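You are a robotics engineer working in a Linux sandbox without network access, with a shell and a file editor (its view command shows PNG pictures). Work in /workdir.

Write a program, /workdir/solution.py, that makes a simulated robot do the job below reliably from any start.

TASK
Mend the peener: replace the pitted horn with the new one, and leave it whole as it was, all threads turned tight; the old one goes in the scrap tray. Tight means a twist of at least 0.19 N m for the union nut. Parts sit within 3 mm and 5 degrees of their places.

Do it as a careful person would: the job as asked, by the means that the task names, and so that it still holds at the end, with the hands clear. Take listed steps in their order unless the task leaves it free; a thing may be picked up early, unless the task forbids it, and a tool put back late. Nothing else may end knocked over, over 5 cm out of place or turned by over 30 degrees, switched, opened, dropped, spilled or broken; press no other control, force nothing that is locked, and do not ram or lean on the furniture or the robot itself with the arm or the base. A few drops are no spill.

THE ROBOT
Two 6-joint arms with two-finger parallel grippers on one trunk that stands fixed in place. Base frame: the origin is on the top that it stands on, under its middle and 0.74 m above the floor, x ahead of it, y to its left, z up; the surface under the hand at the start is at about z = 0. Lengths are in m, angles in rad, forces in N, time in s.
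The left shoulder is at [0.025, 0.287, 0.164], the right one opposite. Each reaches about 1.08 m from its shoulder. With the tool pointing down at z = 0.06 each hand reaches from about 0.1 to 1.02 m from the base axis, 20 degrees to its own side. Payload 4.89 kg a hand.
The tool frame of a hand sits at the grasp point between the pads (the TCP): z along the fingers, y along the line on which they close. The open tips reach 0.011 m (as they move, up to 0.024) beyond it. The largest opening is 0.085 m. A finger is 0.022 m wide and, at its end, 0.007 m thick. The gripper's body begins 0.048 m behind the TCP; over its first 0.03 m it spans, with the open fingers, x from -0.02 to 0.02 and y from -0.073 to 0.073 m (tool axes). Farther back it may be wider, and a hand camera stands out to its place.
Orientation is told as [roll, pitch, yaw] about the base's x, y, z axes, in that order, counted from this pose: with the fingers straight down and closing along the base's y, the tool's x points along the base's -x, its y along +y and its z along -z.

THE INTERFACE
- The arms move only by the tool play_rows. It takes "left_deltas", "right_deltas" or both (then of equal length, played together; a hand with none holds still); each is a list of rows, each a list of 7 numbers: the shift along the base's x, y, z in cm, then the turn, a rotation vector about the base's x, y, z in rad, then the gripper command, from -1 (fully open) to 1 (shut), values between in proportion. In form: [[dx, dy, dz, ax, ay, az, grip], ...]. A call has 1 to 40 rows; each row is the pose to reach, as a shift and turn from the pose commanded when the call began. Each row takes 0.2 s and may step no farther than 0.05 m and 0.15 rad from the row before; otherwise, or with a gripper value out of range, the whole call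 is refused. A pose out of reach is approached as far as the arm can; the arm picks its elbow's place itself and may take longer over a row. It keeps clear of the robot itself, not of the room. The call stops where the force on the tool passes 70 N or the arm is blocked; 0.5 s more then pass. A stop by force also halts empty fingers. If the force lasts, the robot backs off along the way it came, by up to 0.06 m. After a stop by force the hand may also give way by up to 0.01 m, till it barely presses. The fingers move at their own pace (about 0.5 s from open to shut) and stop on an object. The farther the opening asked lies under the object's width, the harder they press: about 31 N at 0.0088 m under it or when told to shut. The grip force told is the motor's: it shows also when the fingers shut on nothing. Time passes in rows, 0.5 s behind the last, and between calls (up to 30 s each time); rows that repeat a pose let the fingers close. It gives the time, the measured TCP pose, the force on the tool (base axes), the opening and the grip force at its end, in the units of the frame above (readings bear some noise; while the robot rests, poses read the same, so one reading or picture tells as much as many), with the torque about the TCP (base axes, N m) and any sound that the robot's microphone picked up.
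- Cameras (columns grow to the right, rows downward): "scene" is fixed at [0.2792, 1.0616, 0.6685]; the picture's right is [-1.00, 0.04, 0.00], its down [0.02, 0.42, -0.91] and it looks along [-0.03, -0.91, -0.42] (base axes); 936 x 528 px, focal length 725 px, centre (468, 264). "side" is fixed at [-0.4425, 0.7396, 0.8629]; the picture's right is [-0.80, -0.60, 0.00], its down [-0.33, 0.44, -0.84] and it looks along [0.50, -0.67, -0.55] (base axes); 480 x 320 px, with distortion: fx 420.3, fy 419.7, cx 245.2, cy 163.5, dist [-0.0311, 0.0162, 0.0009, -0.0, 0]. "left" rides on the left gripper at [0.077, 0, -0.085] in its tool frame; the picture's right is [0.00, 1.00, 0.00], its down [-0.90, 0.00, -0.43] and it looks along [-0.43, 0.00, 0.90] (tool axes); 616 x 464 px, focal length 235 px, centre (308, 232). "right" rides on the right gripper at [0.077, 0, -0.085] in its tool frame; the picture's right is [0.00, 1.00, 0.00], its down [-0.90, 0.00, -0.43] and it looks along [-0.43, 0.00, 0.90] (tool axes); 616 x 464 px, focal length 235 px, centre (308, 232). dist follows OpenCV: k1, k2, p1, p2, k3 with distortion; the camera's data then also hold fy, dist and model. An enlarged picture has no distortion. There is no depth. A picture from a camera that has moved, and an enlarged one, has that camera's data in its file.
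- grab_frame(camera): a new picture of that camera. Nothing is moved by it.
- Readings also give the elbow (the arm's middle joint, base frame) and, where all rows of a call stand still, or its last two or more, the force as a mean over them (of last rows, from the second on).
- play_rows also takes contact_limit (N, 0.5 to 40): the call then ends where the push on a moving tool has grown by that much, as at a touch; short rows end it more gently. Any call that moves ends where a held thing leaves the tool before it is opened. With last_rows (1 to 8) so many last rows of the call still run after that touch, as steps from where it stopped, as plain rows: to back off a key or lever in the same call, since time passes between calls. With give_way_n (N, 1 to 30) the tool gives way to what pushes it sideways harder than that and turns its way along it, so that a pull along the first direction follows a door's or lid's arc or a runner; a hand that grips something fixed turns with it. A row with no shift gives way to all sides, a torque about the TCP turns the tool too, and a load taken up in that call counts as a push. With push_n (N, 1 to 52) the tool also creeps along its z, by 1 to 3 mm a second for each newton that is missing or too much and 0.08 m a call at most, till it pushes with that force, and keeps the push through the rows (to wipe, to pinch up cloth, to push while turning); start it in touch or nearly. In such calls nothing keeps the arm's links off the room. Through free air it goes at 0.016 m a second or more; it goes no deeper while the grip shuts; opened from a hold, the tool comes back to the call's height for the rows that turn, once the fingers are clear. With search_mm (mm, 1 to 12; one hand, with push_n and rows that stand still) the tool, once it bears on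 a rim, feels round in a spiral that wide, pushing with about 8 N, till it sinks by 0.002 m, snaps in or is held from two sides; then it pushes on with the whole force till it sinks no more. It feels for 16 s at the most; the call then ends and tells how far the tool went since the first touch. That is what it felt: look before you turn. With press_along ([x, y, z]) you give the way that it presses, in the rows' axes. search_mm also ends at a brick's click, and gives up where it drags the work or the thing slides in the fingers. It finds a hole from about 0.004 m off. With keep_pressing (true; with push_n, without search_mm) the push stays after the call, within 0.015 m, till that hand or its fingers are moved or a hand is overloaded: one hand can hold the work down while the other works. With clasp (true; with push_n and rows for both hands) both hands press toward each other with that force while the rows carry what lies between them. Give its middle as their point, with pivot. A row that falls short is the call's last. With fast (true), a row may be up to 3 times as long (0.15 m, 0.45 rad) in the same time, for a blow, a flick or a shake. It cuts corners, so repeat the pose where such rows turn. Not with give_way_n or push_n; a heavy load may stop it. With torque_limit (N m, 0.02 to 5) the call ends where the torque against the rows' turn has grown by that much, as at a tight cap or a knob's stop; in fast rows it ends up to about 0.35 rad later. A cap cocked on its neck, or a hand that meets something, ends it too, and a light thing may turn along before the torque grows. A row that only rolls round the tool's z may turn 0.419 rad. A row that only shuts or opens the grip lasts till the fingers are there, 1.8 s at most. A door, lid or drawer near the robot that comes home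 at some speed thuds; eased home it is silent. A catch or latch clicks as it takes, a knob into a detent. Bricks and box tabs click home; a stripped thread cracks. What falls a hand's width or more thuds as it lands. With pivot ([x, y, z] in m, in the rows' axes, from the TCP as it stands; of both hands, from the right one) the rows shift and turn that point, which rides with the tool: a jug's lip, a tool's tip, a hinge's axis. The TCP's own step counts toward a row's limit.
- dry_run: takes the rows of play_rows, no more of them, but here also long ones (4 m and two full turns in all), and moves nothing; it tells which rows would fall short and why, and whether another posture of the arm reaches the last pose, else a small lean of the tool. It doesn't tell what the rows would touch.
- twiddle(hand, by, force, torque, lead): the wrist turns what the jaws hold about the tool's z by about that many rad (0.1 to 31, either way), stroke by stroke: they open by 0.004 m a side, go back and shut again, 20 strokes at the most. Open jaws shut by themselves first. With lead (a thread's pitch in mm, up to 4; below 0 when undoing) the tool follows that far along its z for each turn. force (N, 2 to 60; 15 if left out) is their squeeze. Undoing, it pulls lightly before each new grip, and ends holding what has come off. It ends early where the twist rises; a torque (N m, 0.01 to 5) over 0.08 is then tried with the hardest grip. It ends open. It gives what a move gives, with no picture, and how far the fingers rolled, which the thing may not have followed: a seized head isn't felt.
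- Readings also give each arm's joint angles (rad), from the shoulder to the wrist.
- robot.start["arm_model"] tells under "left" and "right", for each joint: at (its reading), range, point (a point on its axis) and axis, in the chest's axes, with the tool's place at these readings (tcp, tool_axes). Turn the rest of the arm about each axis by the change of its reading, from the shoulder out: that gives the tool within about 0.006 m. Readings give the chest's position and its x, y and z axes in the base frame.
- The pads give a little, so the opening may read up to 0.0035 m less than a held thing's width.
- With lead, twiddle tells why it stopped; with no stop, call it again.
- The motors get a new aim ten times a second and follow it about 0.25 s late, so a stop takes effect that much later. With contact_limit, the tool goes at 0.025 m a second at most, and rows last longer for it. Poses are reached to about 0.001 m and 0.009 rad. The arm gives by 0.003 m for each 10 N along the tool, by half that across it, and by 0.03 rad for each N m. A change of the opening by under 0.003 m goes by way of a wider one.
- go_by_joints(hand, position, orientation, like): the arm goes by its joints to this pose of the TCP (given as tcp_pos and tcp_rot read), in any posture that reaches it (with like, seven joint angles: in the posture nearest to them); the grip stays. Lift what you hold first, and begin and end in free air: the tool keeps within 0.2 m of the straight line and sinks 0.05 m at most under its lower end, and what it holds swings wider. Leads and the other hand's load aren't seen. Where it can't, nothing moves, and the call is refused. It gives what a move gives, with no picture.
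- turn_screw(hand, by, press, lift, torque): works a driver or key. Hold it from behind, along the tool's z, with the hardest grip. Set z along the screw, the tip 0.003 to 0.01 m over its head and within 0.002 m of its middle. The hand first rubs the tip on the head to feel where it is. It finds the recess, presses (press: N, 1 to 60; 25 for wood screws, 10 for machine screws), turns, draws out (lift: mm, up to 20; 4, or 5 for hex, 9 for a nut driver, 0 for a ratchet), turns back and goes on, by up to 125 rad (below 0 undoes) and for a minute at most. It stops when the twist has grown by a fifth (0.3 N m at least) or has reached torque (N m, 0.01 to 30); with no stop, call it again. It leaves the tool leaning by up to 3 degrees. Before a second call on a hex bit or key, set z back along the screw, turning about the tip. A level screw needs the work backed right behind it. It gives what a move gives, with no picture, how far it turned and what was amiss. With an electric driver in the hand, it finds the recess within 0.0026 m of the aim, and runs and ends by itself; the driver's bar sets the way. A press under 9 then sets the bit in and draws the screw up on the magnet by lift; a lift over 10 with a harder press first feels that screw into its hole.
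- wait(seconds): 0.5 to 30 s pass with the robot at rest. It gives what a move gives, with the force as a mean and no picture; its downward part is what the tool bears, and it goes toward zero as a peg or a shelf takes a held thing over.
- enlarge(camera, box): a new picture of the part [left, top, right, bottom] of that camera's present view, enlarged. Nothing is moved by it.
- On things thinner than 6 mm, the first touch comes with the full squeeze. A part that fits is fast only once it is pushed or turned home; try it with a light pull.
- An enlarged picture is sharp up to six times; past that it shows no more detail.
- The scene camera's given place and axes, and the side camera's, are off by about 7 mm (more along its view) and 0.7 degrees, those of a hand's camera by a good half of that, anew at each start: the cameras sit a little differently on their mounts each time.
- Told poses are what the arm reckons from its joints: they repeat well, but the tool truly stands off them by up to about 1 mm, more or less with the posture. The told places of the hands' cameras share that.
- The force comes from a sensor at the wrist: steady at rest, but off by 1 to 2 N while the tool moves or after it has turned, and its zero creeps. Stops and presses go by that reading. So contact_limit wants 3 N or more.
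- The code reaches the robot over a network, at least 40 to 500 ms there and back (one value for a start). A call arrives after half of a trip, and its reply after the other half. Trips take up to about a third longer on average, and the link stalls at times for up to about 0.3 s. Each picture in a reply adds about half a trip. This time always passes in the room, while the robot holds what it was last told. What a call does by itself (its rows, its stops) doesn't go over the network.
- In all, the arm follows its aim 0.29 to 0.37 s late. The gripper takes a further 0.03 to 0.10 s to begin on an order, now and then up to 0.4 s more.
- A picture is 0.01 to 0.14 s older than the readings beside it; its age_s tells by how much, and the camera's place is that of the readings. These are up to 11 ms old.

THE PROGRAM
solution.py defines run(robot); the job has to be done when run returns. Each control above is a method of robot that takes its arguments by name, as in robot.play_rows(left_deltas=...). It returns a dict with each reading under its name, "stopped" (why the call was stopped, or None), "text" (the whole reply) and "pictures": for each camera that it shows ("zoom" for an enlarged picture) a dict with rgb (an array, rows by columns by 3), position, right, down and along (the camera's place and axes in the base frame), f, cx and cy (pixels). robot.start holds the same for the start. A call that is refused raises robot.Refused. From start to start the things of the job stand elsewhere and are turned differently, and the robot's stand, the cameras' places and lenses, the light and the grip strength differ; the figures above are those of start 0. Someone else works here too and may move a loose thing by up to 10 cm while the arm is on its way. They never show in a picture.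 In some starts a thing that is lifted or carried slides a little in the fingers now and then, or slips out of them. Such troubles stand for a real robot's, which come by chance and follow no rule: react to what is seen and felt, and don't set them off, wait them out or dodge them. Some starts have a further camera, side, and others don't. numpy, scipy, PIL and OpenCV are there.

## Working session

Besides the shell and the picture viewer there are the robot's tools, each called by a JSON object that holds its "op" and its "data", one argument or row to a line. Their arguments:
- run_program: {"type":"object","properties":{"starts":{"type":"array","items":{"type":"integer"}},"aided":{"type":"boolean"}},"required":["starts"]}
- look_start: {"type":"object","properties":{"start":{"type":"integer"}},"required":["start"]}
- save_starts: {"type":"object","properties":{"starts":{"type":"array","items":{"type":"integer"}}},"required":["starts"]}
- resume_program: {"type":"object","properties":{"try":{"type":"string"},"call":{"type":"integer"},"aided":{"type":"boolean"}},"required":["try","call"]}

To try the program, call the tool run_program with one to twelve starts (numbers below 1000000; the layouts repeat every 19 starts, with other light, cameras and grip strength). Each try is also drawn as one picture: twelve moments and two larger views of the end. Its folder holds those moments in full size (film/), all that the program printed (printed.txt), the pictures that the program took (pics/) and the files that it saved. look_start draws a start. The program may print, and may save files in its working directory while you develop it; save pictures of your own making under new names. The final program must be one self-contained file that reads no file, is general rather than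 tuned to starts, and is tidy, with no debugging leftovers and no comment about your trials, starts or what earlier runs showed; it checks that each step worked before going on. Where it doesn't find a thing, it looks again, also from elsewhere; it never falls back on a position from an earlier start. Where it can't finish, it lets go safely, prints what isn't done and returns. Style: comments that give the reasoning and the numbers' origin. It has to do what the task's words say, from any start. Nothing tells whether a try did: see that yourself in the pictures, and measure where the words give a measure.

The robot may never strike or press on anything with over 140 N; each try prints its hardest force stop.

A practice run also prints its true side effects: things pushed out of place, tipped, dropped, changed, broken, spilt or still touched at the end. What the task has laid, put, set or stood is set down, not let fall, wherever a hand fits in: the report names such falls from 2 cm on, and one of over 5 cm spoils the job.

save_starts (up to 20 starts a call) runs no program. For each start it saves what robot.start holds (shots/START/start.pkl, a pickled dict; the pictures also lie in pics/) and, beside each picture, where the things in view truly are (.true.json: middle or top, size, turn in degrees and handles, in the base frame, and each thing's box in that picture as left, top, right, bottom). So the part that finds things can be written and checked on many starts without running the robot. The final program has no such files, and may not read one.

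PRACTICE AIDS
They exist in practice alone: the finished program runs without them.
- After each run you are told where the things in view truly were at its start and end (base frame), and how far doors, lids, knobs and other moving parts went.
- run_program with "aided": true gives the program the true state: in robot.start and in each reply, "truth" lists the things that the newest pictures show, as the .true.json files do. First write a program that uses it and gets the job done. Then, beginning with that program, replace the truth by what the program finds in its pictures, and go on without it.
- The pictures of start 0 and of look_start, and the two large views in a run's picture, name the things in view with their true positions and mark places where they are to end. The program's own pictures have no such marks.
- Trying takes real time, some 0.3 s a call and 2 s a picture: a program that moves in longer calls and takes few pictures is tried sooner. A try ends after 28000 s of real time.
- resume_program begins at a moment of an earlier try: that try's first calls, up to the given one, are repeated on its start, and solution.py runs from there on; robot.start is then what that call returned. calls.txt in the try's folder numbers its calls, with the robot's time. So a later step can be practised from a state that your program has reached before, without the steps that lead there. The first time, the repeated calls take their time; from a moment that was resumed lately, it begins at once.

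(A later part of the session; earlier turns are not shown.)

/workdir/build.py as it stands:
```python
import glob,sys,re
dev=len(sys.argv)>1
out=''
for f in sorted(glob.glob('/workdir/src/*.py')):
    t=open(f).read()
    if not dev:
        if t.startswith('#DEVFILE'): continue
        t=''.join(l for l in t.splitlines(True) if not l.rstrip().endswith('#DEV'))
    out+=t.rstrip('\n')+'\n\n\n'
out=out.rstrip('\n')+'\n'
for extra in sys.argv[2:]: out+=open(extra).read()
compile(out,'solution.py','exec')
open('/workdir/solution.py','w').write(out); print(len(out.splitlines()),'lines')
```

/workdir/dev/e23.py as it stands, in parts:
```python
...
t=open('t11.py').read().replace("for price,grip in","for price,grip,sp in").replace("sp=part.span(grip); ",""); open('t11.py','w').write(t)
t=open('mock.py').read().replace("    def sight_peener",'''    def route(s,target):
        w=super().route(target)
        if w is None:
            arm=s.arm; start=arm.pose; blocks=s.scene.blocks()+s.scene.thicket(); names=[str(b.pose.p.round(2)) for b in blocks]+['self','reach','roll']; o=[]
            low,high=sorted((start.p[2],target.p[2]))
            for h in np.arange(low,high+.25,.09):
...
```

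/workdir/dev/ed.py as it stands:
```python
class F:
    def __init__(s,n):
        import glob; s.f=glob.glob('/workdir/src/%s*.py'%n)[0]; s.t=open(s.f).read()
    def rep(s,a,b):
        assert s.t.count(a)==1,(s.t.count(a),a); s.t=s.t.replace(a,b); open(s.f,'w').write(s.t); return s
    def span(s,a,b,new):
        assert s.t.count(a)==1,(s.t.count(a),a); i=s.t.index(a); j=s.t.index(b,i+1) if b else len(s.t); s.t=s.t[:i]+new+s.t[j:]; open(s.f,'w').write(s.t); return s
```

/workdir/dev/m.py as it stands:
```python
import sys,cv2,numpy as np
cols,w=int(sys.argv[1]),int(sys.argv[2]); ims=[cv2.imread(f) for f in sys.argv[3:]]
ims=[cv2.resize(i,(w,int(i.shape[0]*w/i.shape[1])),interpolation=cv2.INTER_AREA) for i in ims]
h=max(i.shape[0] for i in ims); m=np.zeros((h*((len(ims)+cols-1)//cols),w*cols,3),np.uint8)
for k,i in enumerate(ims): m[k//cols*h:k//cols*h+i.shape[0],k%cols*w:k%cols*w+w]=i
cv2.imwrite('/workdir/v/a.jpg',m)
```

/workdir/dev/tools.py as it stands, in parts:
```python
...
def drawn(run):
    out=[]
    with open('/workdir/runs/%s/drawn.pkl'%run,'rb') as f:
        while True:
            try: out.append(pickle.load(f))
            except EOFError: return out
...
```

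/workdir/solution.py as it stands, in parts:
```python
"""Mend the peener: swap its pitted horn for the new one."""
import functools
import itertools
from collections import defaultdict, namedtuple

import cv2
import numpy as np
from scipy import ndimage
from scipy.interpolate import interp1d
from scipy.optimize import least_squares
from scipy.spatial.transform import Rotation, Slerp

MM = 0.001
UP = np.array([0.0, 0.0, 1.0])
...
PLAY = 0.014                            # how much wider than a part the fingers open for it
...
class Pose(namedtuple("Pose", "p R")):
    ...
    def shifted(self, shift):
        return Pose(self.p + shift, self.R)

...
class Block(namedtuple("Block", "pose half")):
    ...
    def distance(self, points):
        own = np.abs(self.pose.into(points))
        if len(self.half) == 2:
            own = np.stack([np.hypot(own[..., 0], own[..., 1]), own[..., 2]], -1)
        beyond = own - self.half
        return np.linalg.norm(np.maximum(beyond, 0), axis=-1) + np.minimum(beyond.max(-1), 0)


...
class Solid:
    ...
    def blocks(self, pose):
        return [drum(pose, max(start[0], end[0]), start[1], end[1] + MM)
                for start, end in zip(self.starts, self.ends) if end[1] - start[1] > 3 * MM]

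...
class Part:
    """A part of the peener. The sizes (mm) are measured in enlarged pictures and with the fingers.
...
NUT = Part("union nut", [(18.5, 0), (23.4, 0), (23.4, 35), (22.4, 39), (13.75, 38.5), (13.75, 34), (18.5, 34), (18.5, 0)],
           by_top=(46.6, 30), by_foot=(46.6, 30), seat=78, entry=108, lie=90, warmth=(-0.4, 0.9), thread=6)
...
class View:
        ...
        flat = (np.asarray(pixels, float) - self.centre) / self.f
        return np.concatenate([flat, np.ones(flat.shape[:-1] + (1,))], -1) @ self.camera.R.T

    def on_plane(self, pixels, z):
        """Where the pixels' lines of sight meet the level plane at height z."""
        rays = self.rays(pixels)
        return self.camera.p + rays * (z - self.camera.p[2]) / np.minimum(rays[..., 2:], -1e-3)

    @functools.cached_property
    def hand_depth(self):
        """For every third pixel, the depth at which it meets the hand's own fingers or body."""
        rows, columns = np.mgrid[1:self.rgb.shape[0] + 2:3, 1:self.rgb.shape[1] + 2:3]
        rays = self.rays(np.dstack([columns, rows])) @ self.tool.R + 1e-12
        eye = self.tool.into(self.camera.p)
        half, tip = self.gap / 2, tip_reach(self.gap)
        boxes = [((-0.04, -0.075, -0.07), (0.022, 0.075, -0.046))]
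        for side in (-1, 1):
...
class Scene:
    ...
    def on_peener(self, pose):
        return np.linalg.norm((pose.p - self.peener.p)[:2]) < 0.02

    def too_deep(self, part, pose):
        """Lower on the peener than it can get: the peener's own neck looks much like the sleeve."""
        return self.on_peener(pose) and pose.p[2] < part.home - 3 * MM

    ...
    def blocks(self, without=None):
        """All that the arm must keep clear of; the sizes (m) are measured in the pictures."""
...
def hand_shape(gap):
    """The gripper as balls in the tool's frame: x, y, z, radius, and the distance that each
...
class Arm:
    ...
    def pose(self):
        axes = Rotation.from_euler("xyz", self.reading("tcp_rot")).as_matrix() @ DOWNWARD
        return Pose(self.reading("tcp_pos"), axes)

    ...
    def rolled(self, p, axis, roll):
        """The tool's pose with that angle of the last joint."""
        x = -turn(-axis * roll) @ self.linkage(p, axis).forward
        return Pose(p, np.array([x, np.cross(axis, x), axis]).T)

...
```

{"op": "run_program", "data": {
  "starts": [200,201,202,203,204,205,206,207,208,209,210,211],
  "aided": true
}}

```text
start 200: the program ran to its end; ended at 603 s after 292 calls; force stops 0; side effects: none; picture: runs/020_start200/film.png
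truly, at the start (base frame, m): horn middle [0.36, 0.222, 0.028], turned -132.0 degrees; shot chamber middle [0.275, 0.1, 0.121], turned -90.0 degrees; union nut middle [0.275, 0.1, 0.092], turned -90.0 degrees; pitted horn middle [0.275, 0.1, 0.093], turned -90.0 degrees; scrap tray top [0.345, -0.12, 0.004], turned -90.0 degrees; leaflet middle [0.544, 0.082, 0.133], turned -99.0 degrees; scrap tray middle [0.345, -0.12, 0.014], turned -90.0 degrees; horn stand middle [0.335, 0.3, 0.015], turned -90.0 degrees
truly, at the end (base frame, m): horn middle [0.275, 0.1, 0.093], turned -161.0 degrees; shot chamber middle [0.275, 0.1, 0.121], turned -90.0 degrees; union nut middle [0.275, 0.1, 0.092], turned 27.0 degrees; pitted horn middle [0.342, -0.108, 0.016], turned 13.0 degrees; scrap tray top [0.345, -0.12, 0.004], turned -90.0 degrees; scrap tray middle [0.345, -0.12, 0.014], turned -90.0 degrees; leaflet middle [0.544, 0.082, 0.133], turned -99.0 degrees
The union nut is down, and has taken a twist of 0.32 N m.
The peener is mended, and the pitted horn is in the scrap tray.

start 201: the program ran to its end; ended at 696 s after 354 calls; force stops 0; side effects: none; picture: runs/020_start201/film.png
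truly, at the start (base frame, m): horn middle [0.179, 0.066, 0.04], turned 170.0 degrees; shot chamber middle [0.125, 0.05, 0.121], turned -90.0 degrees; union nut middle [0.125, 0.05, 0.092], turned -90.0 degrees; scrap tray top [0.195, -0.17, 0.004], turned -90.0 degrees; leaflet middle [0.405, -0.078, 0.133], turned -99.0 degrees; sleeve carton middle [0.49, 0.63, 0.03], turned -83.0 degrees; horn stand middle [0.185, 0.25, 0.015], turned -90.0 degrees
truly, at the end (base frame, m): horn middle [0.125, 0.05, 0.093], turned 170.0 degrees; shot chamber middle [0.125, 0.049, 0.121], turned -90.0 degrees; union nut middle [0.125, 0.05, 0.092], turned 31.0 degrees; pitted horn middle [0.187, -0.179, 0.016], turned 168.0 degrees; scrap tray top [0.195, -0.17, 0.004], turned -90.0 degrees; scrap tray middle [0.195, -0.17, 0.014], turned -90.0 degrees; leaflet middle [0.405, -0.078, 0.133], turned -99.0 degrees
While scrapping the pitted horn: it isn't where it was.
While putting on the union nut: it isn't where it was.
The union nut is down, and has taken a twist of 0.32 N m.
The peener is mended, and the pitted horn is in the scrap tray.

start 202: the program ran to its end; ended at 584 s after 324 calls; force stops 0; side effects: none; picture: runs/020_start202/film.png
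truly, at the start (base frame, m): horn middle [0.267, -0.091, 0.04], turned 99.0 degrees; shot chamber middle [0.275, -0.05, 0.121], turned -90.0 degrees; union nut middle [0.275, -0.05, 0.092], turned -90.0 degrees; pitted horn middle [0.275, -0.05, 0.093], turned -90.0 degrees; scrap tray top [0.345, -0.27, 0.004], turned -90.0 degrees; leaflet middle [0.551, 0.039, 0.133], turned -99.0 degrees; horn stand middle [0.335, 0.15, 0.015], turned -90.0 degrees; scrap tray middle [0.345, -0.27, 0.014], turned -90.0 degrees
truly, at the end (base frame, m): shot chamber middle [0.275, -0.05, 0.121], turned -103.0 degrees; union nut middle [0.275, -0.05, 0.092], turned 25.0 degrees; pitted horn middle [0.358, -0.268, 0.015], turned 63.0 degrees; scrap tray top [0.345, -0.27, 0.004], turned -90.0 degrees; scrap tray middle [0.345, -0.27, 0.014], turned -90.0 degrees; leaflet middle [0.551, 0.039, 0.133], turned -99.0 degrees
While putting on the shot chamber: it isn't where it was.
The union nut is down, and has taken a twist of 0.34 N m.
The peener is mended, and the pitted horn is in the scrap tray.

start 203: the program ran to its end; ended at 544 s after 324 calls; force stops 0; side effects: none; picture: runs/020_start203/film.png
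truly, at the start (base frame, m): horn middle [0.115, 0.133, 0.028], turned -161.0 degrees; shot chamber middle [0.175, 0.0, 0.121], turned -90.0 degrees; union nut middle [0.175, 0.0, 0.092], turned -90.0 degrees; scrap tray top [0.245, -0.22, 0.004], turned -90.0 degrees; leaflet middle [0.46, 0.001, 0.133], turned -83.0 degrees; grease tub middle [0.545, -0.61, 0.045], turned -105.0 degrees; scrap tray middle [0.245, -0.22, 0.014], turned -90.0 degrees
truly, at the end (base frame, m): horn middle [0.175, 0.0, 0.093], turned -161.0 degrees; shot chamber middle [0.175, -0.001, 0.121], turned -90.0 degrees; union nut middle [0.175, 0.0, 0.092], turned 17.0 degrees; pitted horn middle [0.248, -0.207, 0.016], turned -165.0 degrees; scrap tray top [0.245, -0.22, 0.004], turned -90.0 degrees; scrap tray middle [0.245, -0.22, 0.014], turned -90.0 degrees; leaflet middle [0.46, 0.001, 0.133], turned -83.0 degrees
While putting on the shot chamber: it isn't where it was.
The union nut is down, and has taken a twist of 0.30 N m.
The peener is mended, and the pitted horn is in the scrap tray.

start 204: the program ran to its end; ended at 643 s after 334 calls; force stops 0; side effects: none; picture: runs/020_start204/film.png
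truly, at the start (base frame, m): horn middle [0.323, 0.269, 0.042], turned -137.0 degrees; shot chamber middle [0.325, 0.05, 0.121], turned -90.0 degrees; union nut middle [0.325, 0.05, 0.092], turned -90.0 degrees; scrap tray top [0.395, -0.17, 0.004], turned -90.0 degrees; leaflet middle [0.604, -0.009, 0.133], turned -86.0 degrees; scrap tray middle [0.395, -0.17, 0.014], turned -90.0 degrees; sleeve carton middle [0.69, 0.63, 0.03], turned -83.0 degrees
truly, at the end (base frame, m): horn middle [0.325, 0.05, 0.093], turned -166.0 degrees; shot chamber middle [0.324, 0.05, 0.121], turned -90.0 degrees; union nut middle [0.325, 0.05, 0.092], turned 21.0 degrees; pitted horn middle [0.39, -0.158, 0.016], turned 180.0 degrees; scrap tray top [0.395, -0.17, 0.004], turned -90.0 degrees; scrap tray middle [0.395, -0.17, 0.014], turned -90.0 degrees; leaflet middle [0.604, -0.009, 0.133], turned -86.0 degrees; horn stand middle [0.306, 0.231, 0.015], turned -74.0 degrees
While taking off the guide sleeve: it is no longer in the fingers.
While putting on the new horn: it is no longer in the fingers.
The union nut is down, and has taken a twist of 0.33 N m.
The peener is mended, and the pitted horn is in the scrap tray.

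start 205: the program ran to its end; ended at 596 s after 300 calls; force stops 0; side effects: none; picture: runs/020_start205/film.png
truly, at the start (base frame, m): horn middle [0.223, 0.124, 0.028], turned -79.0 degrees; shot chamber middle [0.275, 0.0, 0.121], turned -90.0 degrees; union nut middle [0.275, 0.0, 0.092], turned -90.0 degrees; scrap tray top [0.345, -0.22, 0.004], turned -90.0 degrees; leaflet middle [0.536, -0.063, 0.133], turned -93.0 degrees; scrap tray middle [0.345, -0.22, 0.014], turned -90.0 degrees
truly, at the end (base frame, m): horn middle [0.275, 0.0, 0.093], turned -79.0 degrees; shot chamber middle [0.275, 0.0, 0.121], turned -90.0 degrees; union nut middle [0.275, 0.0, 0.092], turned 10.0 degrees; pitted horn middle [0.357, -0.218, 0.016], turned -77.0 degrees; scrap tray top [0.345, -0.22, 0.004], turned -90.0 degrees; scrap tray middle [0.345, -0.22, 0.014], turned -90.0 degrees; leaflet middle [0.536, -0.063, 0.133], turned -93.0 degrees
The union nut is down, and has taken a twist of 0.30 N m.
The peener is mended, and the pitted horn is in the scrap tray.

start 206: the program ran to its end; ended at 530 s after 302 calls; force stops 0; side effects: none; picture: runs/020_start206/film.png
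truly, at the start (base frame, m): horn middle [0.321, 0.128, 0.028], turned -96.0 degrees; shot chamber middle [0.275, 0.0, 0.121], turned -90.0 degrees; union nut middle [0.275, 0.0, 0.092], turned -90.0 degrees; scrap tray top [0.345, -0.22, 0.004], turned -90.0 degrees; leaflet middle [0.557, 0.111, 0.133], turned -103.0 degrees; grease tub middle [0.645, -0.61, 0.045], turned -105.0 degrees; scrap tray middle [0.345, -0.22, 0.014], turned -90.0 degrees; horn stand middle [0.261, 0.18, 0.015], turned -78.0 degrees
truly, at the end (base frame, m): horn middle [0.275, 0.0, 0.093], turned -97.0 degrees; shot chamber middle [0.275, 0.0, 0.121], turned -90.0 degrees; union nut middle [0.275, 0.0, 0.092], turned 19.0 degrees; pitted horn middle [0.356, -0.218, 0.016], turned -76.0 degrees; scrap tray top [0.345, -0.22, 0.004], turned -90.0 degrees; scrap tray middle [0.345, -0.22, 0.014], turned -90.0 degrees; leaflet middle [0.557, 0.111, 0.133], turned -103.0 degrees
The union nut is down, and has taken a twist of 0.32 N m.
The peener is mended, and the pitted horn is in the scrap tray.

start 207: the program ran to its end; ended at 680 s after 322 calls; force stops 0; side effects: none; picture: runs/020_start207/film.png
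truly, at the start (base frame, m): horn middle [0.325, -0.117, 0.011], turned 7.0 degrees; shot chamber middle [0.325, 0.0, 0.121], turned -90.0 degrees; union nut middle [0.325, 0.0, 0.092], turned -90.0 degrees; pitted horn middle [0.325, 0.0, 0.093], turned -90.0 degrees; scrap tray top [0.395, -0.22, 0.004], turned -90.0 degrees; leaflet middle [0.609, -0.009, 0.133], turned -95.0 degrees; grease tub middle [0.695, -0.61, 0.045], turned -105.0 degrees; horn stand middle [0.385, 0.2, 0.015], turned -90.0 degrees; scrap tray middle [0.395, -0.22, 0.014], turned -90.0 degrees
truly, at the end (base frame, m): horn middle [0.325, 0.0, 0.093], turned -10.0 degrees; shot chamber middle [0.325, 0.001, 0.121], turned -90.0 degrees; union nut middle [0.325, 0.0, 0.092], turned 9.0 degrees; pitted horn middle [0.406, -0.214, 0.016], turned -74.0 degrees; scrap tray top [0.395, -0.22, 0.004], turned -90.0 degrees; scrap tray middle [0.395, -0.22, 0.014], turned -90.0 degrees; leaflet middle [0.609, -0.009, 0.133], turned -95.0 degrees
While putting on the guide sleeve: it isn't where it was.
The union nut is down, and has taken a twist of 0.31 N m.
The peener is mended, and the pitted horn is in the scrap tray.

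start 208: the program ran to its end; ended at 529 s after 299 calls; force stops 0; side effects: none; picture: runs/020_start208/film.png
truly, at the start (base frame, m): horn middle [0.132, 0.122, 0.028], turned 39.0 degrees; shot chamber middle [0.125, 0.05, 0.121], turned -90.0 degrees; union nut middle [0.125, 0.05, 0.092], turned -90.0 degrees; pitted horn middle [0.125, 0.05, 0.093], turned -90.0 degrees; scrap tray top [0.195, -0.17, 0.004], turned -90.0 degrees; leaflet middle [0.376, -0.057, 0.133], turned -91.0 degrees; scrap tray middle [0.195, -0.17, 0.014], turned -90.0 degrees
truly, at the end (base frame, m): horn middle [0.125, 0.05, 0.093], turned 39.0 degrees; shot chamber middle [0.125, 0.05, 0.121], turned -91.0 degrees; union nut middle [0.125, 0.05, 0.092], turned 17.0 degrees; pitted horn middle [0.199, -0.163, 0.016], turned -63.0 degrees; scrap tray top [0.195, -0.17, 0.004], turned -90.0 degrees; scrap tray middle [0.195, -0.17, 0.014], turned -90.0 degrees; leaflet middle [0.376, -0.057, 0.133], turned -91.0 degrees
The union nut is down, and has taken a twist of 0.34 N m.
The peener is mended, and the pitted horn is in the scrap tray.

start 209: the program ran to its end; ended at 522 s after 291 calls; force stops 0; side effects: none; picture: runs/020_start209/film.png
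truly, at the start (base frame, m): horn middle [0.083, -0.033, 0.028], turned -90.0 degrees; shot chamber middle [0.175, 0.0, 0.121], turned -90.0 degrees; union nut middle [0.175, 0.0, 0.092], turned -90.0 degrees; scrap tray top [0.245, -0.22, 0.004], turned -90.0 degrees; leaflet middle [0.452, 0.005, 0.133], turned -89.0 degrees; scrap tray middle [0.245, -0.22, 0.014], turned -90.0 degrees; grease tub middle [0.545, -0.61, 0.045], turned -105.0 degrees
truly, at the end (base frame, m): horn middle [0.175, 0.0, 0.093], turned -91.0 degrees; shot chamber middle [0.175, 0.0, 0.121], turned -90.0 degrees; union nut middle [0.175, 0.0, 0.092], turned 13.0 degrees; pitted horn middle [0.244, -0.207, 0.015], turned -170.0 degrees; scrap tray top [0.245, -0.22, 0.004], turned -90.0 degrees; scrap tray middle [0.245, -0.22, 0.014], turned -90.0 degrees; leaflet middle [0.452, 0.005, 0.133], turned -89.0 degrees
The union nut is down, and has taken a twist of 0.31 N m.
The peener is mended, and the pitted horn is in the scrap tray.

start 210: the program ran to its end; ended at 632 s after 317 calls; force stops 0; side effects: none; picture: runs/020_start210/film.png
truly, at the start (base frame, m): horn middle [0.096, -0.204, 0.011], turned 177.0 degrees; shot chamber middle [0.125, -0.05, 0.121], turned -90.0 degrees; union nut middle [0.125, -0.05, 0.092], turned -90.0 degrees; scrap tray top [0.195, -0.27, 0.004], turned -90.0 degrees; leaflet middle [0.429, -0.06, 0.133], turned -83.0 degrees; grease tub middle [0.495, -0.66, 0.045], turned -105.0 degrees
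truly, at the end (base frame, m): horn middle [0.125, -0.05, 0.093], turned 178.0 degrees; shot chamber middle [0.125, -0.051, 0.121], turned -90.0 degrees; union nut middle [0.125, -0.05, 0.092], turned 9.0 degrees; pitted horn middle [0.201, -0.281, 0.016], turned 5.0 degrees; scrap tray top [0.195, -0.27, 0.004], turned -90.0 degrees; scrap tray middle [0.195, -0.27, 0.014], turned -90.0 degrees; leaflet middle [0.429, -0.06, 0.133], turned -83.0 degrees
The union nut is down, and has taken a twist of 0.35 N m.
The peener is mended, and the pitted horn is in the scrap tray.

start 211: the program ran to its end; ended at 510 s after 292 calls; force stops 0; side effects: none; picture: runs/020_start211/film.png
truly, at the start (base frame, m): horn middle [0.264, 0.176, 0.011], turned 61.0 degrees; shot chamber middle [0.225, 0.05, 0.121], turned -90.0 degrees; union nut middle [0.225, 0.05, 0.092], turned -90.0 degrees; scrap tray top [0.295, -0.17, 0.004], turned -90.0 degrees; leaflet middle [0.505, -0.043, 0.133], turned -87.0 degrees; scrap tray middle [0.295, -0.17, 0.014], turned -90.0 degrees
truly, at the end (base frame, m): horn middle [0.225, 0.05, 0.093], turned -86.0 degrees; shot chamber middle [0.225, 0.05, 0.121], turned -90.0 degrees; union nut middle [0.225, 0.05, 0.092], turned 9.0 degrees; pitted horn middle [0.289, -0.159, 0.016], turned -176.0 degrees; scrap tray top [0.295, -0.17, 0.004], turned -90.0 degrees; scrap tray middle [0.295, -0.17, 0.014], turned -90.0 degrees; leaflet middle [0.505, -0.043, 0.133], turned -87.0 degrees
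The union nut is down, and has taken a twist of 0.32 N m.
The peener is mended, and the pitted horn is in the scrap tray.
```

```bash
cd /workdir && for s in 201 202 203 207 204; do echo "##### $s"; grep -B5 -A9 "TROUBLE" runs/020_start$s/log.txt | grep -v -E "things|peener shift" | cut -c1-150; done
```

```text
##### 201
     likeness guide sleeve 0.77 warmth 0.47
== scrapping the pitted horn 239.8 cpu 24
  plan pitted horn left 2.61 lean 55
     likeness pitted horn 0.25 warmth 0.65
TROUBLE scrapping the pitted horn it isn't where it was
== scrapping the pitted horn 253.0 cpu 27
  candidate pitted horn 0.38 0.38 [0.1239 0.0503 0.0925]
  candidate pitted horn 0.14 0.14 [ 0.261 -0.039  0.024]
  candidate pitted horn 0.13 0.13 [0.288  0.1005 0.024 ]
  measured pitted horn mid [0.1233 0.0495 0.0922] foot 0.0647 tilt 0.3 bearing 179
     likeness pitted horn 0.61 warmth 0.69
  plan pitted horn left 2.64 lean 55
--
  plan union nut left 0.04 lean 0
     moved [ 0.4681 -0.0062  0.    ]
     likeness union nut 0.58 warmth 0.25
     moved [4.4294 2.2739 0.    ]
     likeness union nut 0.09 warmth 0.01
TROUBLE putting on the union nut it isn't where it was
== putting on the union nut 471.2 cpu 53
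  candidate union nut 0.57 0.57 [0.2309 0.0655 0.0191]
  candidate union nut 0.35 0.35 [0.1702 0.2139 0.0229]
  candidate union nut 0.34 0.34 [0.1698 0.2611 0.0385]
  candidate union nut 0.25 0.25 [0.1238 0.0489 0.1235]
  measured union nut mid [0.2314 0.065  0.0195] foot -0.0000 tilt 0.4 bearing 118
     likeness union nut 0.56 warmth 0.21
  plan union nut left 0.05 lean 0
##### 202
  plan shot chamber left 0.05 lean 0
     moved [0.1046 0.0811 0.    ]
     likeness shot chamber 0.83 warmth 1.73
     moved [-3.8653 -3.1161  0.    ]
     likeness shot chamber 0.10 warmth 0.05
TROUBLE putting on the shot chamber it isn't where it was
== putting on the shot chamber 340.3 cpu 34
  candidate shot chamber 0.55 0.55 [0.219 0.147 0.024]
  candidate shot chamber 0.25 0.25 [ 0.2748 -0.0499  0.1207]
  candidate shot chamber 0.16 0.16 [ 0.2775 -0.0975  0.024 ]
  candidate shot chamber 0.12 0.12 [ 0.2325 -0.21    0.024 ]
  measured shot chamber mid [0.2204 0.1472 0.0203] foot -0.0004 tilt 0.2 bearing 65
     likeness shot chamber 0.79 warmth 1.58
  plan shot chamber left 0.05 lean 0
##### 203
  plan shot chamber left 0.04 lean 0
     moved [0.2711 0.2206 0.    ]
     likeness shot chamber 0.81 warmth 2.38
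     moved [-3.9405 -3.9759  0.    ]
     likeness shot chamber 0.08 warmth -0.06
TROUBLE putting on the shot chamber it isn't where it was
== putting on the shot chamber 318.5 cpu 36
  candidate shot chamber 0.57 0.57 [ 0.321 -0.03   0.024]
  candidate shot chamber 0.25 0.25 [0.1741 0.0002 0.1207]
  candidate shot chamber 0.24 0.24 [0.1185 0.132  0.024 ]
  candidate shot chamber 0.14 0.14 [ 0.2788 -0.1984  0.0275]
  measured shot chamber mid [ 0.3191 -0.0294  0.0207] foot 0.0000 tilt 0.1 bearing -66
     likeness shot chamber 0.78 warmth 2.18
  plan shot chamber left 0.05 lean 0
##### 207
  plan guide sleeve left 0.04 lean 0
     moved [-0.0866  0.0663  0.    ]
     likeness guide sleeve 0.77 warmth 0.47
     moved [-2.0464 -4.3431  0.    ]
     likeness guide sleeve 0.09 warmth 0.03
TROUBLE putting on the guide sleeve it isn't where it was
== putting on the guide sleeve 351.6 cpu 33
  candidate guide sleeve 0.56 0.56 [ 0.2715 -0.1575  0.024 ]
  candidate guide sleeve 0.46 0.46 [ 0.327  -0.1155  0.024 ]
  candidate guide sleeve 0.25 0.25 [0.3254 0.0001 0.0987]
  candidate guide sleeve 0.19 0.19 [0.3664 0.0477 0.009 ]
  measured guide sleeve mid [ 0.2715 -0.1567  0.0106] foot -0.0001 tilt 0.3 bearing 147
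     likeness guide sleeve 0.79 warmth 0.47
  plan guide sleeve left 0.04 lean 0
##### 204
     likeness guide sleeve 0.66 warmth 0.48
     likeness guide sleeve 0.66 warmth 0.47
     in hand 2 0.66 [0.1 0.4 0. ] 0.0 deg | 0.63 [ 0.   0.5 -0.4] 0.9 deg | 0.66 [0.1 0.4 0. ] 0.0 deg |
   SOUND 103 ['heard: thud']
TROUBLE taking off the guide sleeve it is no longer in the fingers
== taking off the guide sleeve 220.2 cpu 24
  candidate guide sleeve 0.52 0.52 [0.2081 0.1503 0.0094]
  candidate guide sleeve 0.25 0.25 [0.3241 0.0496 0.0947]
  candidate guide sleeve 0.16 0.16 [0.2947 0.1845 0.017 ]
  candidate guide sleeve 0.12 0.12 [0.363 0.06  0.024]
  measured guide sleeve mid [0.2101 0.1504 0.0107] foot 0.0000 tilt 0.2 bearing -177
     likeness guide sleeve 0.77 warmth 0.46
== scrapping the pitted horn 252.9 cpu 40
--
     moved [-0.1484  0.0033  0.    ]
     likeness new horn 0.64 warmth 0.45
     moved [-0.1747  0.0091  0.    ]
     likeness new horn 0.64 warmth 0.42
   SOUND 148 ['heard: thud']
TROUBLE putting on the new horn it is no longer in the fingers
== putting on the new horn 309.7 cpu 45
  candidate new horn 0.51 0.51 [0.3945 0.2865 0.024 ]
  candidate new horn 0.25 0.25 [0.3231 0.0494 0.1065]
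  candidate new horn 0.22 0.22 [0.3124 0.1811 0.0217]
  candidate new horn 0.15 0.15 [0.3615 0.0585 0.024 ]
  measured new horn mid [0.3947 0.2907 0.0119] foot 0.0148 tilt 95.9 bearing 16
     likeness new horn 0.60 warmth 0.19
  plan new horn left 2.05 lean 45
```

```bash
cd /workdir && grep -A22 "== scrapping the pitted horn 239" runs/020_start201/log.txt | cut -c1-150; head -4 runs/020_start201/log.txt | cut -c1-260; cd dev; python3 - <<'EOF'
from tools import *
D=drawn('020_start201')
for i,(n,tag,items) in enumerate(D):
    if items[0][0]=='pitted horn' and tag=='confirm': print(i+1,n)
EOF
```

```text
== scrapping the pitted horn 239.8 cpu 24
  plan pitted horn left 2.61 lean 55
     peener shift [0.1889 0.964  0.8334] [0.1239 0.0503 0.    ]
     likeness pitted horn 0.25 warmth 0.65
TROUBLE scrapping the pitted horn it isn't where it was
== scrapping the pitted horn 253.0 cpu 27
things ('tray', (array([ 0.1935, -0.171 ]), 0)) ('leaflet', (array([ 0.309, -0.069]), -8)) ('stand', (array([0.183, 0.249]), 0)) ('plate', (array([0.1
  candidate pitted horn 0.38 0.38 [0.1239 0.0503 0.0925]
  candidate pitted horn 0.14 0.14 [ 0.261 -0.039  0.024]
  candidate pitted horn 0.13 0.13 [0.288  0.1005 0.024 ]
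  measured pitted horn mid [0.1233 0.0495 0.0922] foot 0.0647 tilt 0.3 bearing 179
     likeness pitted horn 0.61 warmth 0.69
  plan pitted horn left 2.64 lean 55
     peener shift [ 0.0207  0.3629 -0.4904] [0.1239 0.0507 0.    ]
     likeness pitted horn 0.68 warmth 0.72
     peener shift [-0.5745 -0.5348 -0.573 ] [0.1233 0.0502 0.    ]
     likeness pitted horn 0.74 warmth 0.73
     in hand 2 0.64 [ 1.  -0.3 -0. ] 0.0 deg | 0.60 [ 1.9 -0.2 -1. ] 2.7 deg | 0.64 [ 1.  -0.3 -0. ] 0.0 deg |
     in hand 2 0.69 [ 1.2  0.8 -0. ] 0.0 deg | 0.67 [ 1.7  0.9 -0.7] 0.4 deg | 0.69 [ 1.2  0.8 -0. ] 0.0 deg |
     ground shown 0.05 wrong 0.000
     rests at 0.8
     moved [-4.784   2.6991  0.    ]
     likeness pitted horn 0.66 warmth 0.74
== finding the peener 0.0 cpu 0
peener [0.1215 0.0525 0.1   ] 0.42734262195892947
calibration [ 2.1337 -3.0683 -0.888   1.0871  0.7538  6.2449  0.0958 -0.1708] [ 2.2724 -3.0437 -1.3019  0.8729  3.5757  3.7793  1.8582  0.8921]
  marks [[0.6, 0.54, 0.58, 0.54], [0.05, 0.22, 0.15, 0.3], [0.0, 0.0, 0.0, 0.0], [0.81, 0.79, 0.66, 0.71], [0.64, 0.56, 0.59, 0.56]]
22 28
25 34
26 35
29 39
65 82
```

```bash
cd /workdir/dev && python3 m.py 3 620 ../runs/020_start201/d022_*.jpg ../runs/020_start201/d025_*.jpg ../runs/020_start201/d026_*.jpg
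```

```text
(no output)
```

View /workdir/v/a.jpg

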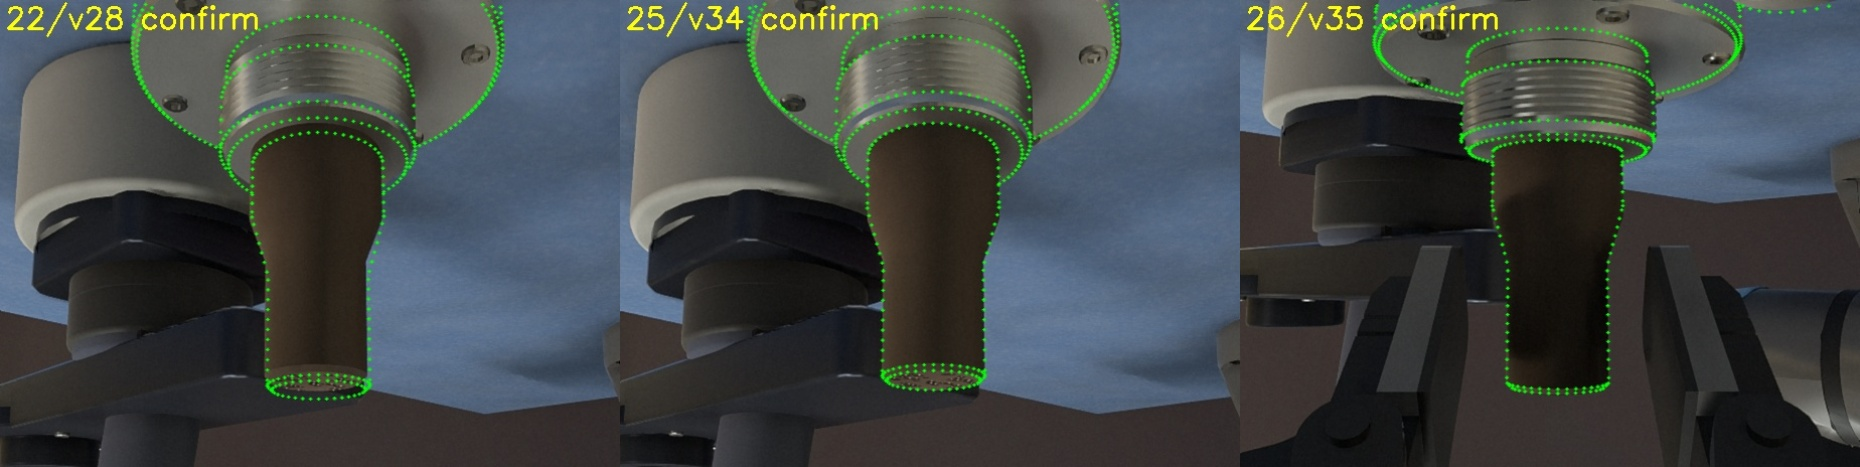

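```bash
cd /workdir && python3 build.py && python3 - <<'EOF'
import ast,re,collections
src=open('solution.py').read(); t=ast.parse(src)
names=collections.Counter(re.findall(r'[A-Za-z_]\w*',src))
for n in ast.walk(t):
    if isinstance(n,(ast.FunctionDef,ast.ClassDef)):
        uses=sum(1 for m in ast.walk(t) if (isinstance(m,ast.Name) and m.id==n.name) or (isinstance(m,ast.Attribute) and m.attr==n.name))
        if not uses: print('unused def',n.name)
    if isinstance(n,ast.FunctionDef):
        st={m.id for m in ast.walk(n) if isinstance(m,ast.Name) and isinstance(m.ctx,ast.Store)}|{a.arg for a in n.args.args}; ld={m.id for m in ast.walk(n) if isinstance(m,ast.Name) and isinstance(m.ctx,ast.Load)}
        for x in st-ld-{'_','self'}: print('unused var',n.name,x)
st={m.attr for m in ast.walk(t) if isinstance(m,ast.Attribute) and isinstance(m.ctx,ast.Store)}; ld={m.attr for m in ast.walk(t) if isinstance(m,ast.Attribute) and isinstance(m.ctx,ast.Load)}
print('attrs',st-ld)
top={m.id for n in t.body if isinstance(n,ast.Assign) for m in ast.walk(n) if isinstance(m,ast.Name) and isinstance(m.ctx,ast.Store)}
print([x for x in top if names[x]<2])
import builtins
alls={m.id for m in ast.walk(t) if isinstance(m,ast.Name) and isinstance(m.ctx,ast.Store)}|{m.name for m in ast.walk(t) if isinstance(m,(ast.FunctionDef,ast.ClassDef))}|{m.arg for m in ast.walk(t) if isinstance(m,ast.arg)}|{(m.asname or m.name) for m in ast.walk(t) if isinstance(m,ast.alias)}
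print('undefined',{m.id for m in ast.walk(t) if isinstance(m,ast.Name)}-alls-set(dir(builtins)))
for i,l in enumerate(src.split('\n')):
    if len(l)>120: print(i+1,len(l),l.strip()[:150])
EOF
grep -n -i -E "dev|debug|trial|start [0-9]|earlier run|layout" solution.py; python3 --version
```

```text
1665 lines
unused var best_matches score
unused def __matmul__
unused def __init__
unused def __init__
unused def __init__
unused def on_plane
unused def __init__
unused def __init__
unused def __init__
attrs set()
[]
undefined {'trouble'}
262 122 NUT = Part("union nut", [(18.5, 0), (23.4, 0), (23.4, 35), (22.4, 39), (13.75, 38.5), (13.75, 34), (18.5, 34), (18.5, 0)],
642 121 return max(np.hypot(*off[:2]), off[2]) < 2 * MM and pose.tilt < np.radians(3.5) and not self.too_deep(part, pose)
750 123 if part is not NUT and any(self.on_peener(pose) and other.seat >= part.seat for other, pose in self.parts.items()):
1142 123 screens = [block for block in blocks if min(block.distance(point), np.hypot(*(block.pose.p - point)[:2])) > 5 * MM]
1285 122 leeway = arm.leeway([tools[i].shifted(UP * rise) for rise in (0, 0.03, 0.08) for i in fit], shape, blocks)
1470 132 leeway = arm.leeway([arm.rolled(centre, -UP, roll) for roll in rolls], hand_shape(self.span + PLAY), self.scene.blocks(NUT))
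Python 3.13.15
```

```bash
cd /workdir/dev && cat > e39.py <<'EOF'
from ed import F
F('20').span('''    def on_plane(self''','''    @functools.cached_property''','')
F('10').rep('''NUT = Part("union nut", [(18.5, 0),''','''NUT = Part("union nut",
           [(18.5, 0),''')
s=F('30')
s.rep('''        return max(np.hypot(*off[:2]), off[2]) < 2 * MM and pose.tilt < np.radians(3.5) and not self.too_deep(part, pose)
''','''        square = np.hypot(*off[:2]) < 2 * MM and pose.tilt < np.radians(3.5)
        return square and off[2] < 2 * MM and not self.too_deep(part, pose)
''')
s.rep('''        if part is not NUT and any(self.on_peener(pose) and other.seat >= part.seat for other, pose in self.parts.items()):
''','''        covered = any(self.on_peener(pose) and other.seat >= part.seat for other, pose in self.parts.items())
        if covered and part is not NUT:
''')
j=F('50')
j.rep('''        screens = [block for block in blocks if min(block.distance(point), np.hypot(*(block.pose.p - point)[:2])) > 5 * MM]
''','''        # What stands at the point itself is to be seen; all else may hide it.
        screens = [block for block in blocks
                   if min(block.distance(point), np.hypot(*(block.pose.p - point)[:2])) > 5 * MM]
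''')
j.rep('''                leeway = arm.leeway([tools[i].shifted(UP * rise) for rise in (0, 0.03, 0.08) for i in fit], shape, blocks)
''','''                descents = [tools[i].shifted(UP * rise) for rise in (0, 0.03, 0.08) for i in fit]
                leeway = arm.leeway(descents, shape, blocks)
''')
j.rep('''        leeway = arm.leeway([arm.rolled(centre, -UP, roll) for roll in rolls], hand_shape(self.span + PLAY), self.scene.blocks(NUT))
''','''        tools = [arm.rolled(centre, -UP, roll) for roll in rolls]
        leeway = arm.leeway(tools, hand_shape(self.span + PLAY), self.scene.blocks(NUT))
''')
F('00').rep('''"""Mend the peener: swap its pitted horn for the new one."""''','''"""Mend the peener: swap its pitted horn for the new one.

The horn stands in the peener's neck, with a guide sleeve and a shot chamber over it, and a union
nut clamps them all. So the nut is unscrewed; nut, chamber and sleeve are stood on bare bench; the
pitted horn is laid in the scrap tray; and the new horn and the rest go on again, the nut last.

Only the hands' cameras are used. All parts are round, so each is found, and followed in the
fingers, by matching the outline of its known section to the edges in enlarged pictures. Every step
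is checked by sight and by touch. If a check fails, the bench is looked over again and the step is
tried anew from how things then stand. Lengths are in m and angles in rad, unless said otherwise.
"""''')
EOF
python3 e39.py && python3 mock.py 0 1 | grep -E "END|FAIL|TROUBLE|Error"; cd .. && python3 build.py && sed -n 1,30p solution.py
```

```text
END 431.80000000000047
END 460.40000000000043
1677 lines
"""Mend the peener: swap its pitted horn for the new one.

The horn stands in the peener's neck, with a guide sleeve and a shot chamber over it, and a union
nut clamps them all. So the nut is unscrewed; nut, chamber and sleeve are stood on bare bench; the
pitted horn is laid in the scrap tray; and the new horn and the rest go on again, the nut last.

Only the hands' cameras are used. All parts are round, so each is found, and followed in the
fingers, by matching the outline of its known section to the edges in enlarged pictures. Every step
is checked by sight and by touch. If a check fails, the bench is looked over again and the step is
tried anew from how things then stand. Lengths are in m and angles in rad, unless said otherwise.
"""
import functools
import itertools
from collections import defaultdict, namedtuple

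import cv2
import numpy as np
from scipy import ndimage
from scipy.interpolate import interp1d
from scipy.optimize import least_squares
from scipy.spatial.transform import Rotation, Slerp

MM = 0.001
UP = np.array([0.0, 0.0, 1.0])
DOWNWARD = np.diag([-1.0, 1.0, -1.0])   # the tool's axes at roll = pitch = yaw = 0
FULL_GAP = 0.085                        # the gripper's largest opening
PAD = 0.011                             # half a finger's width
PLAY = 0.014                            # how much wider than a part the fingers open for it
```

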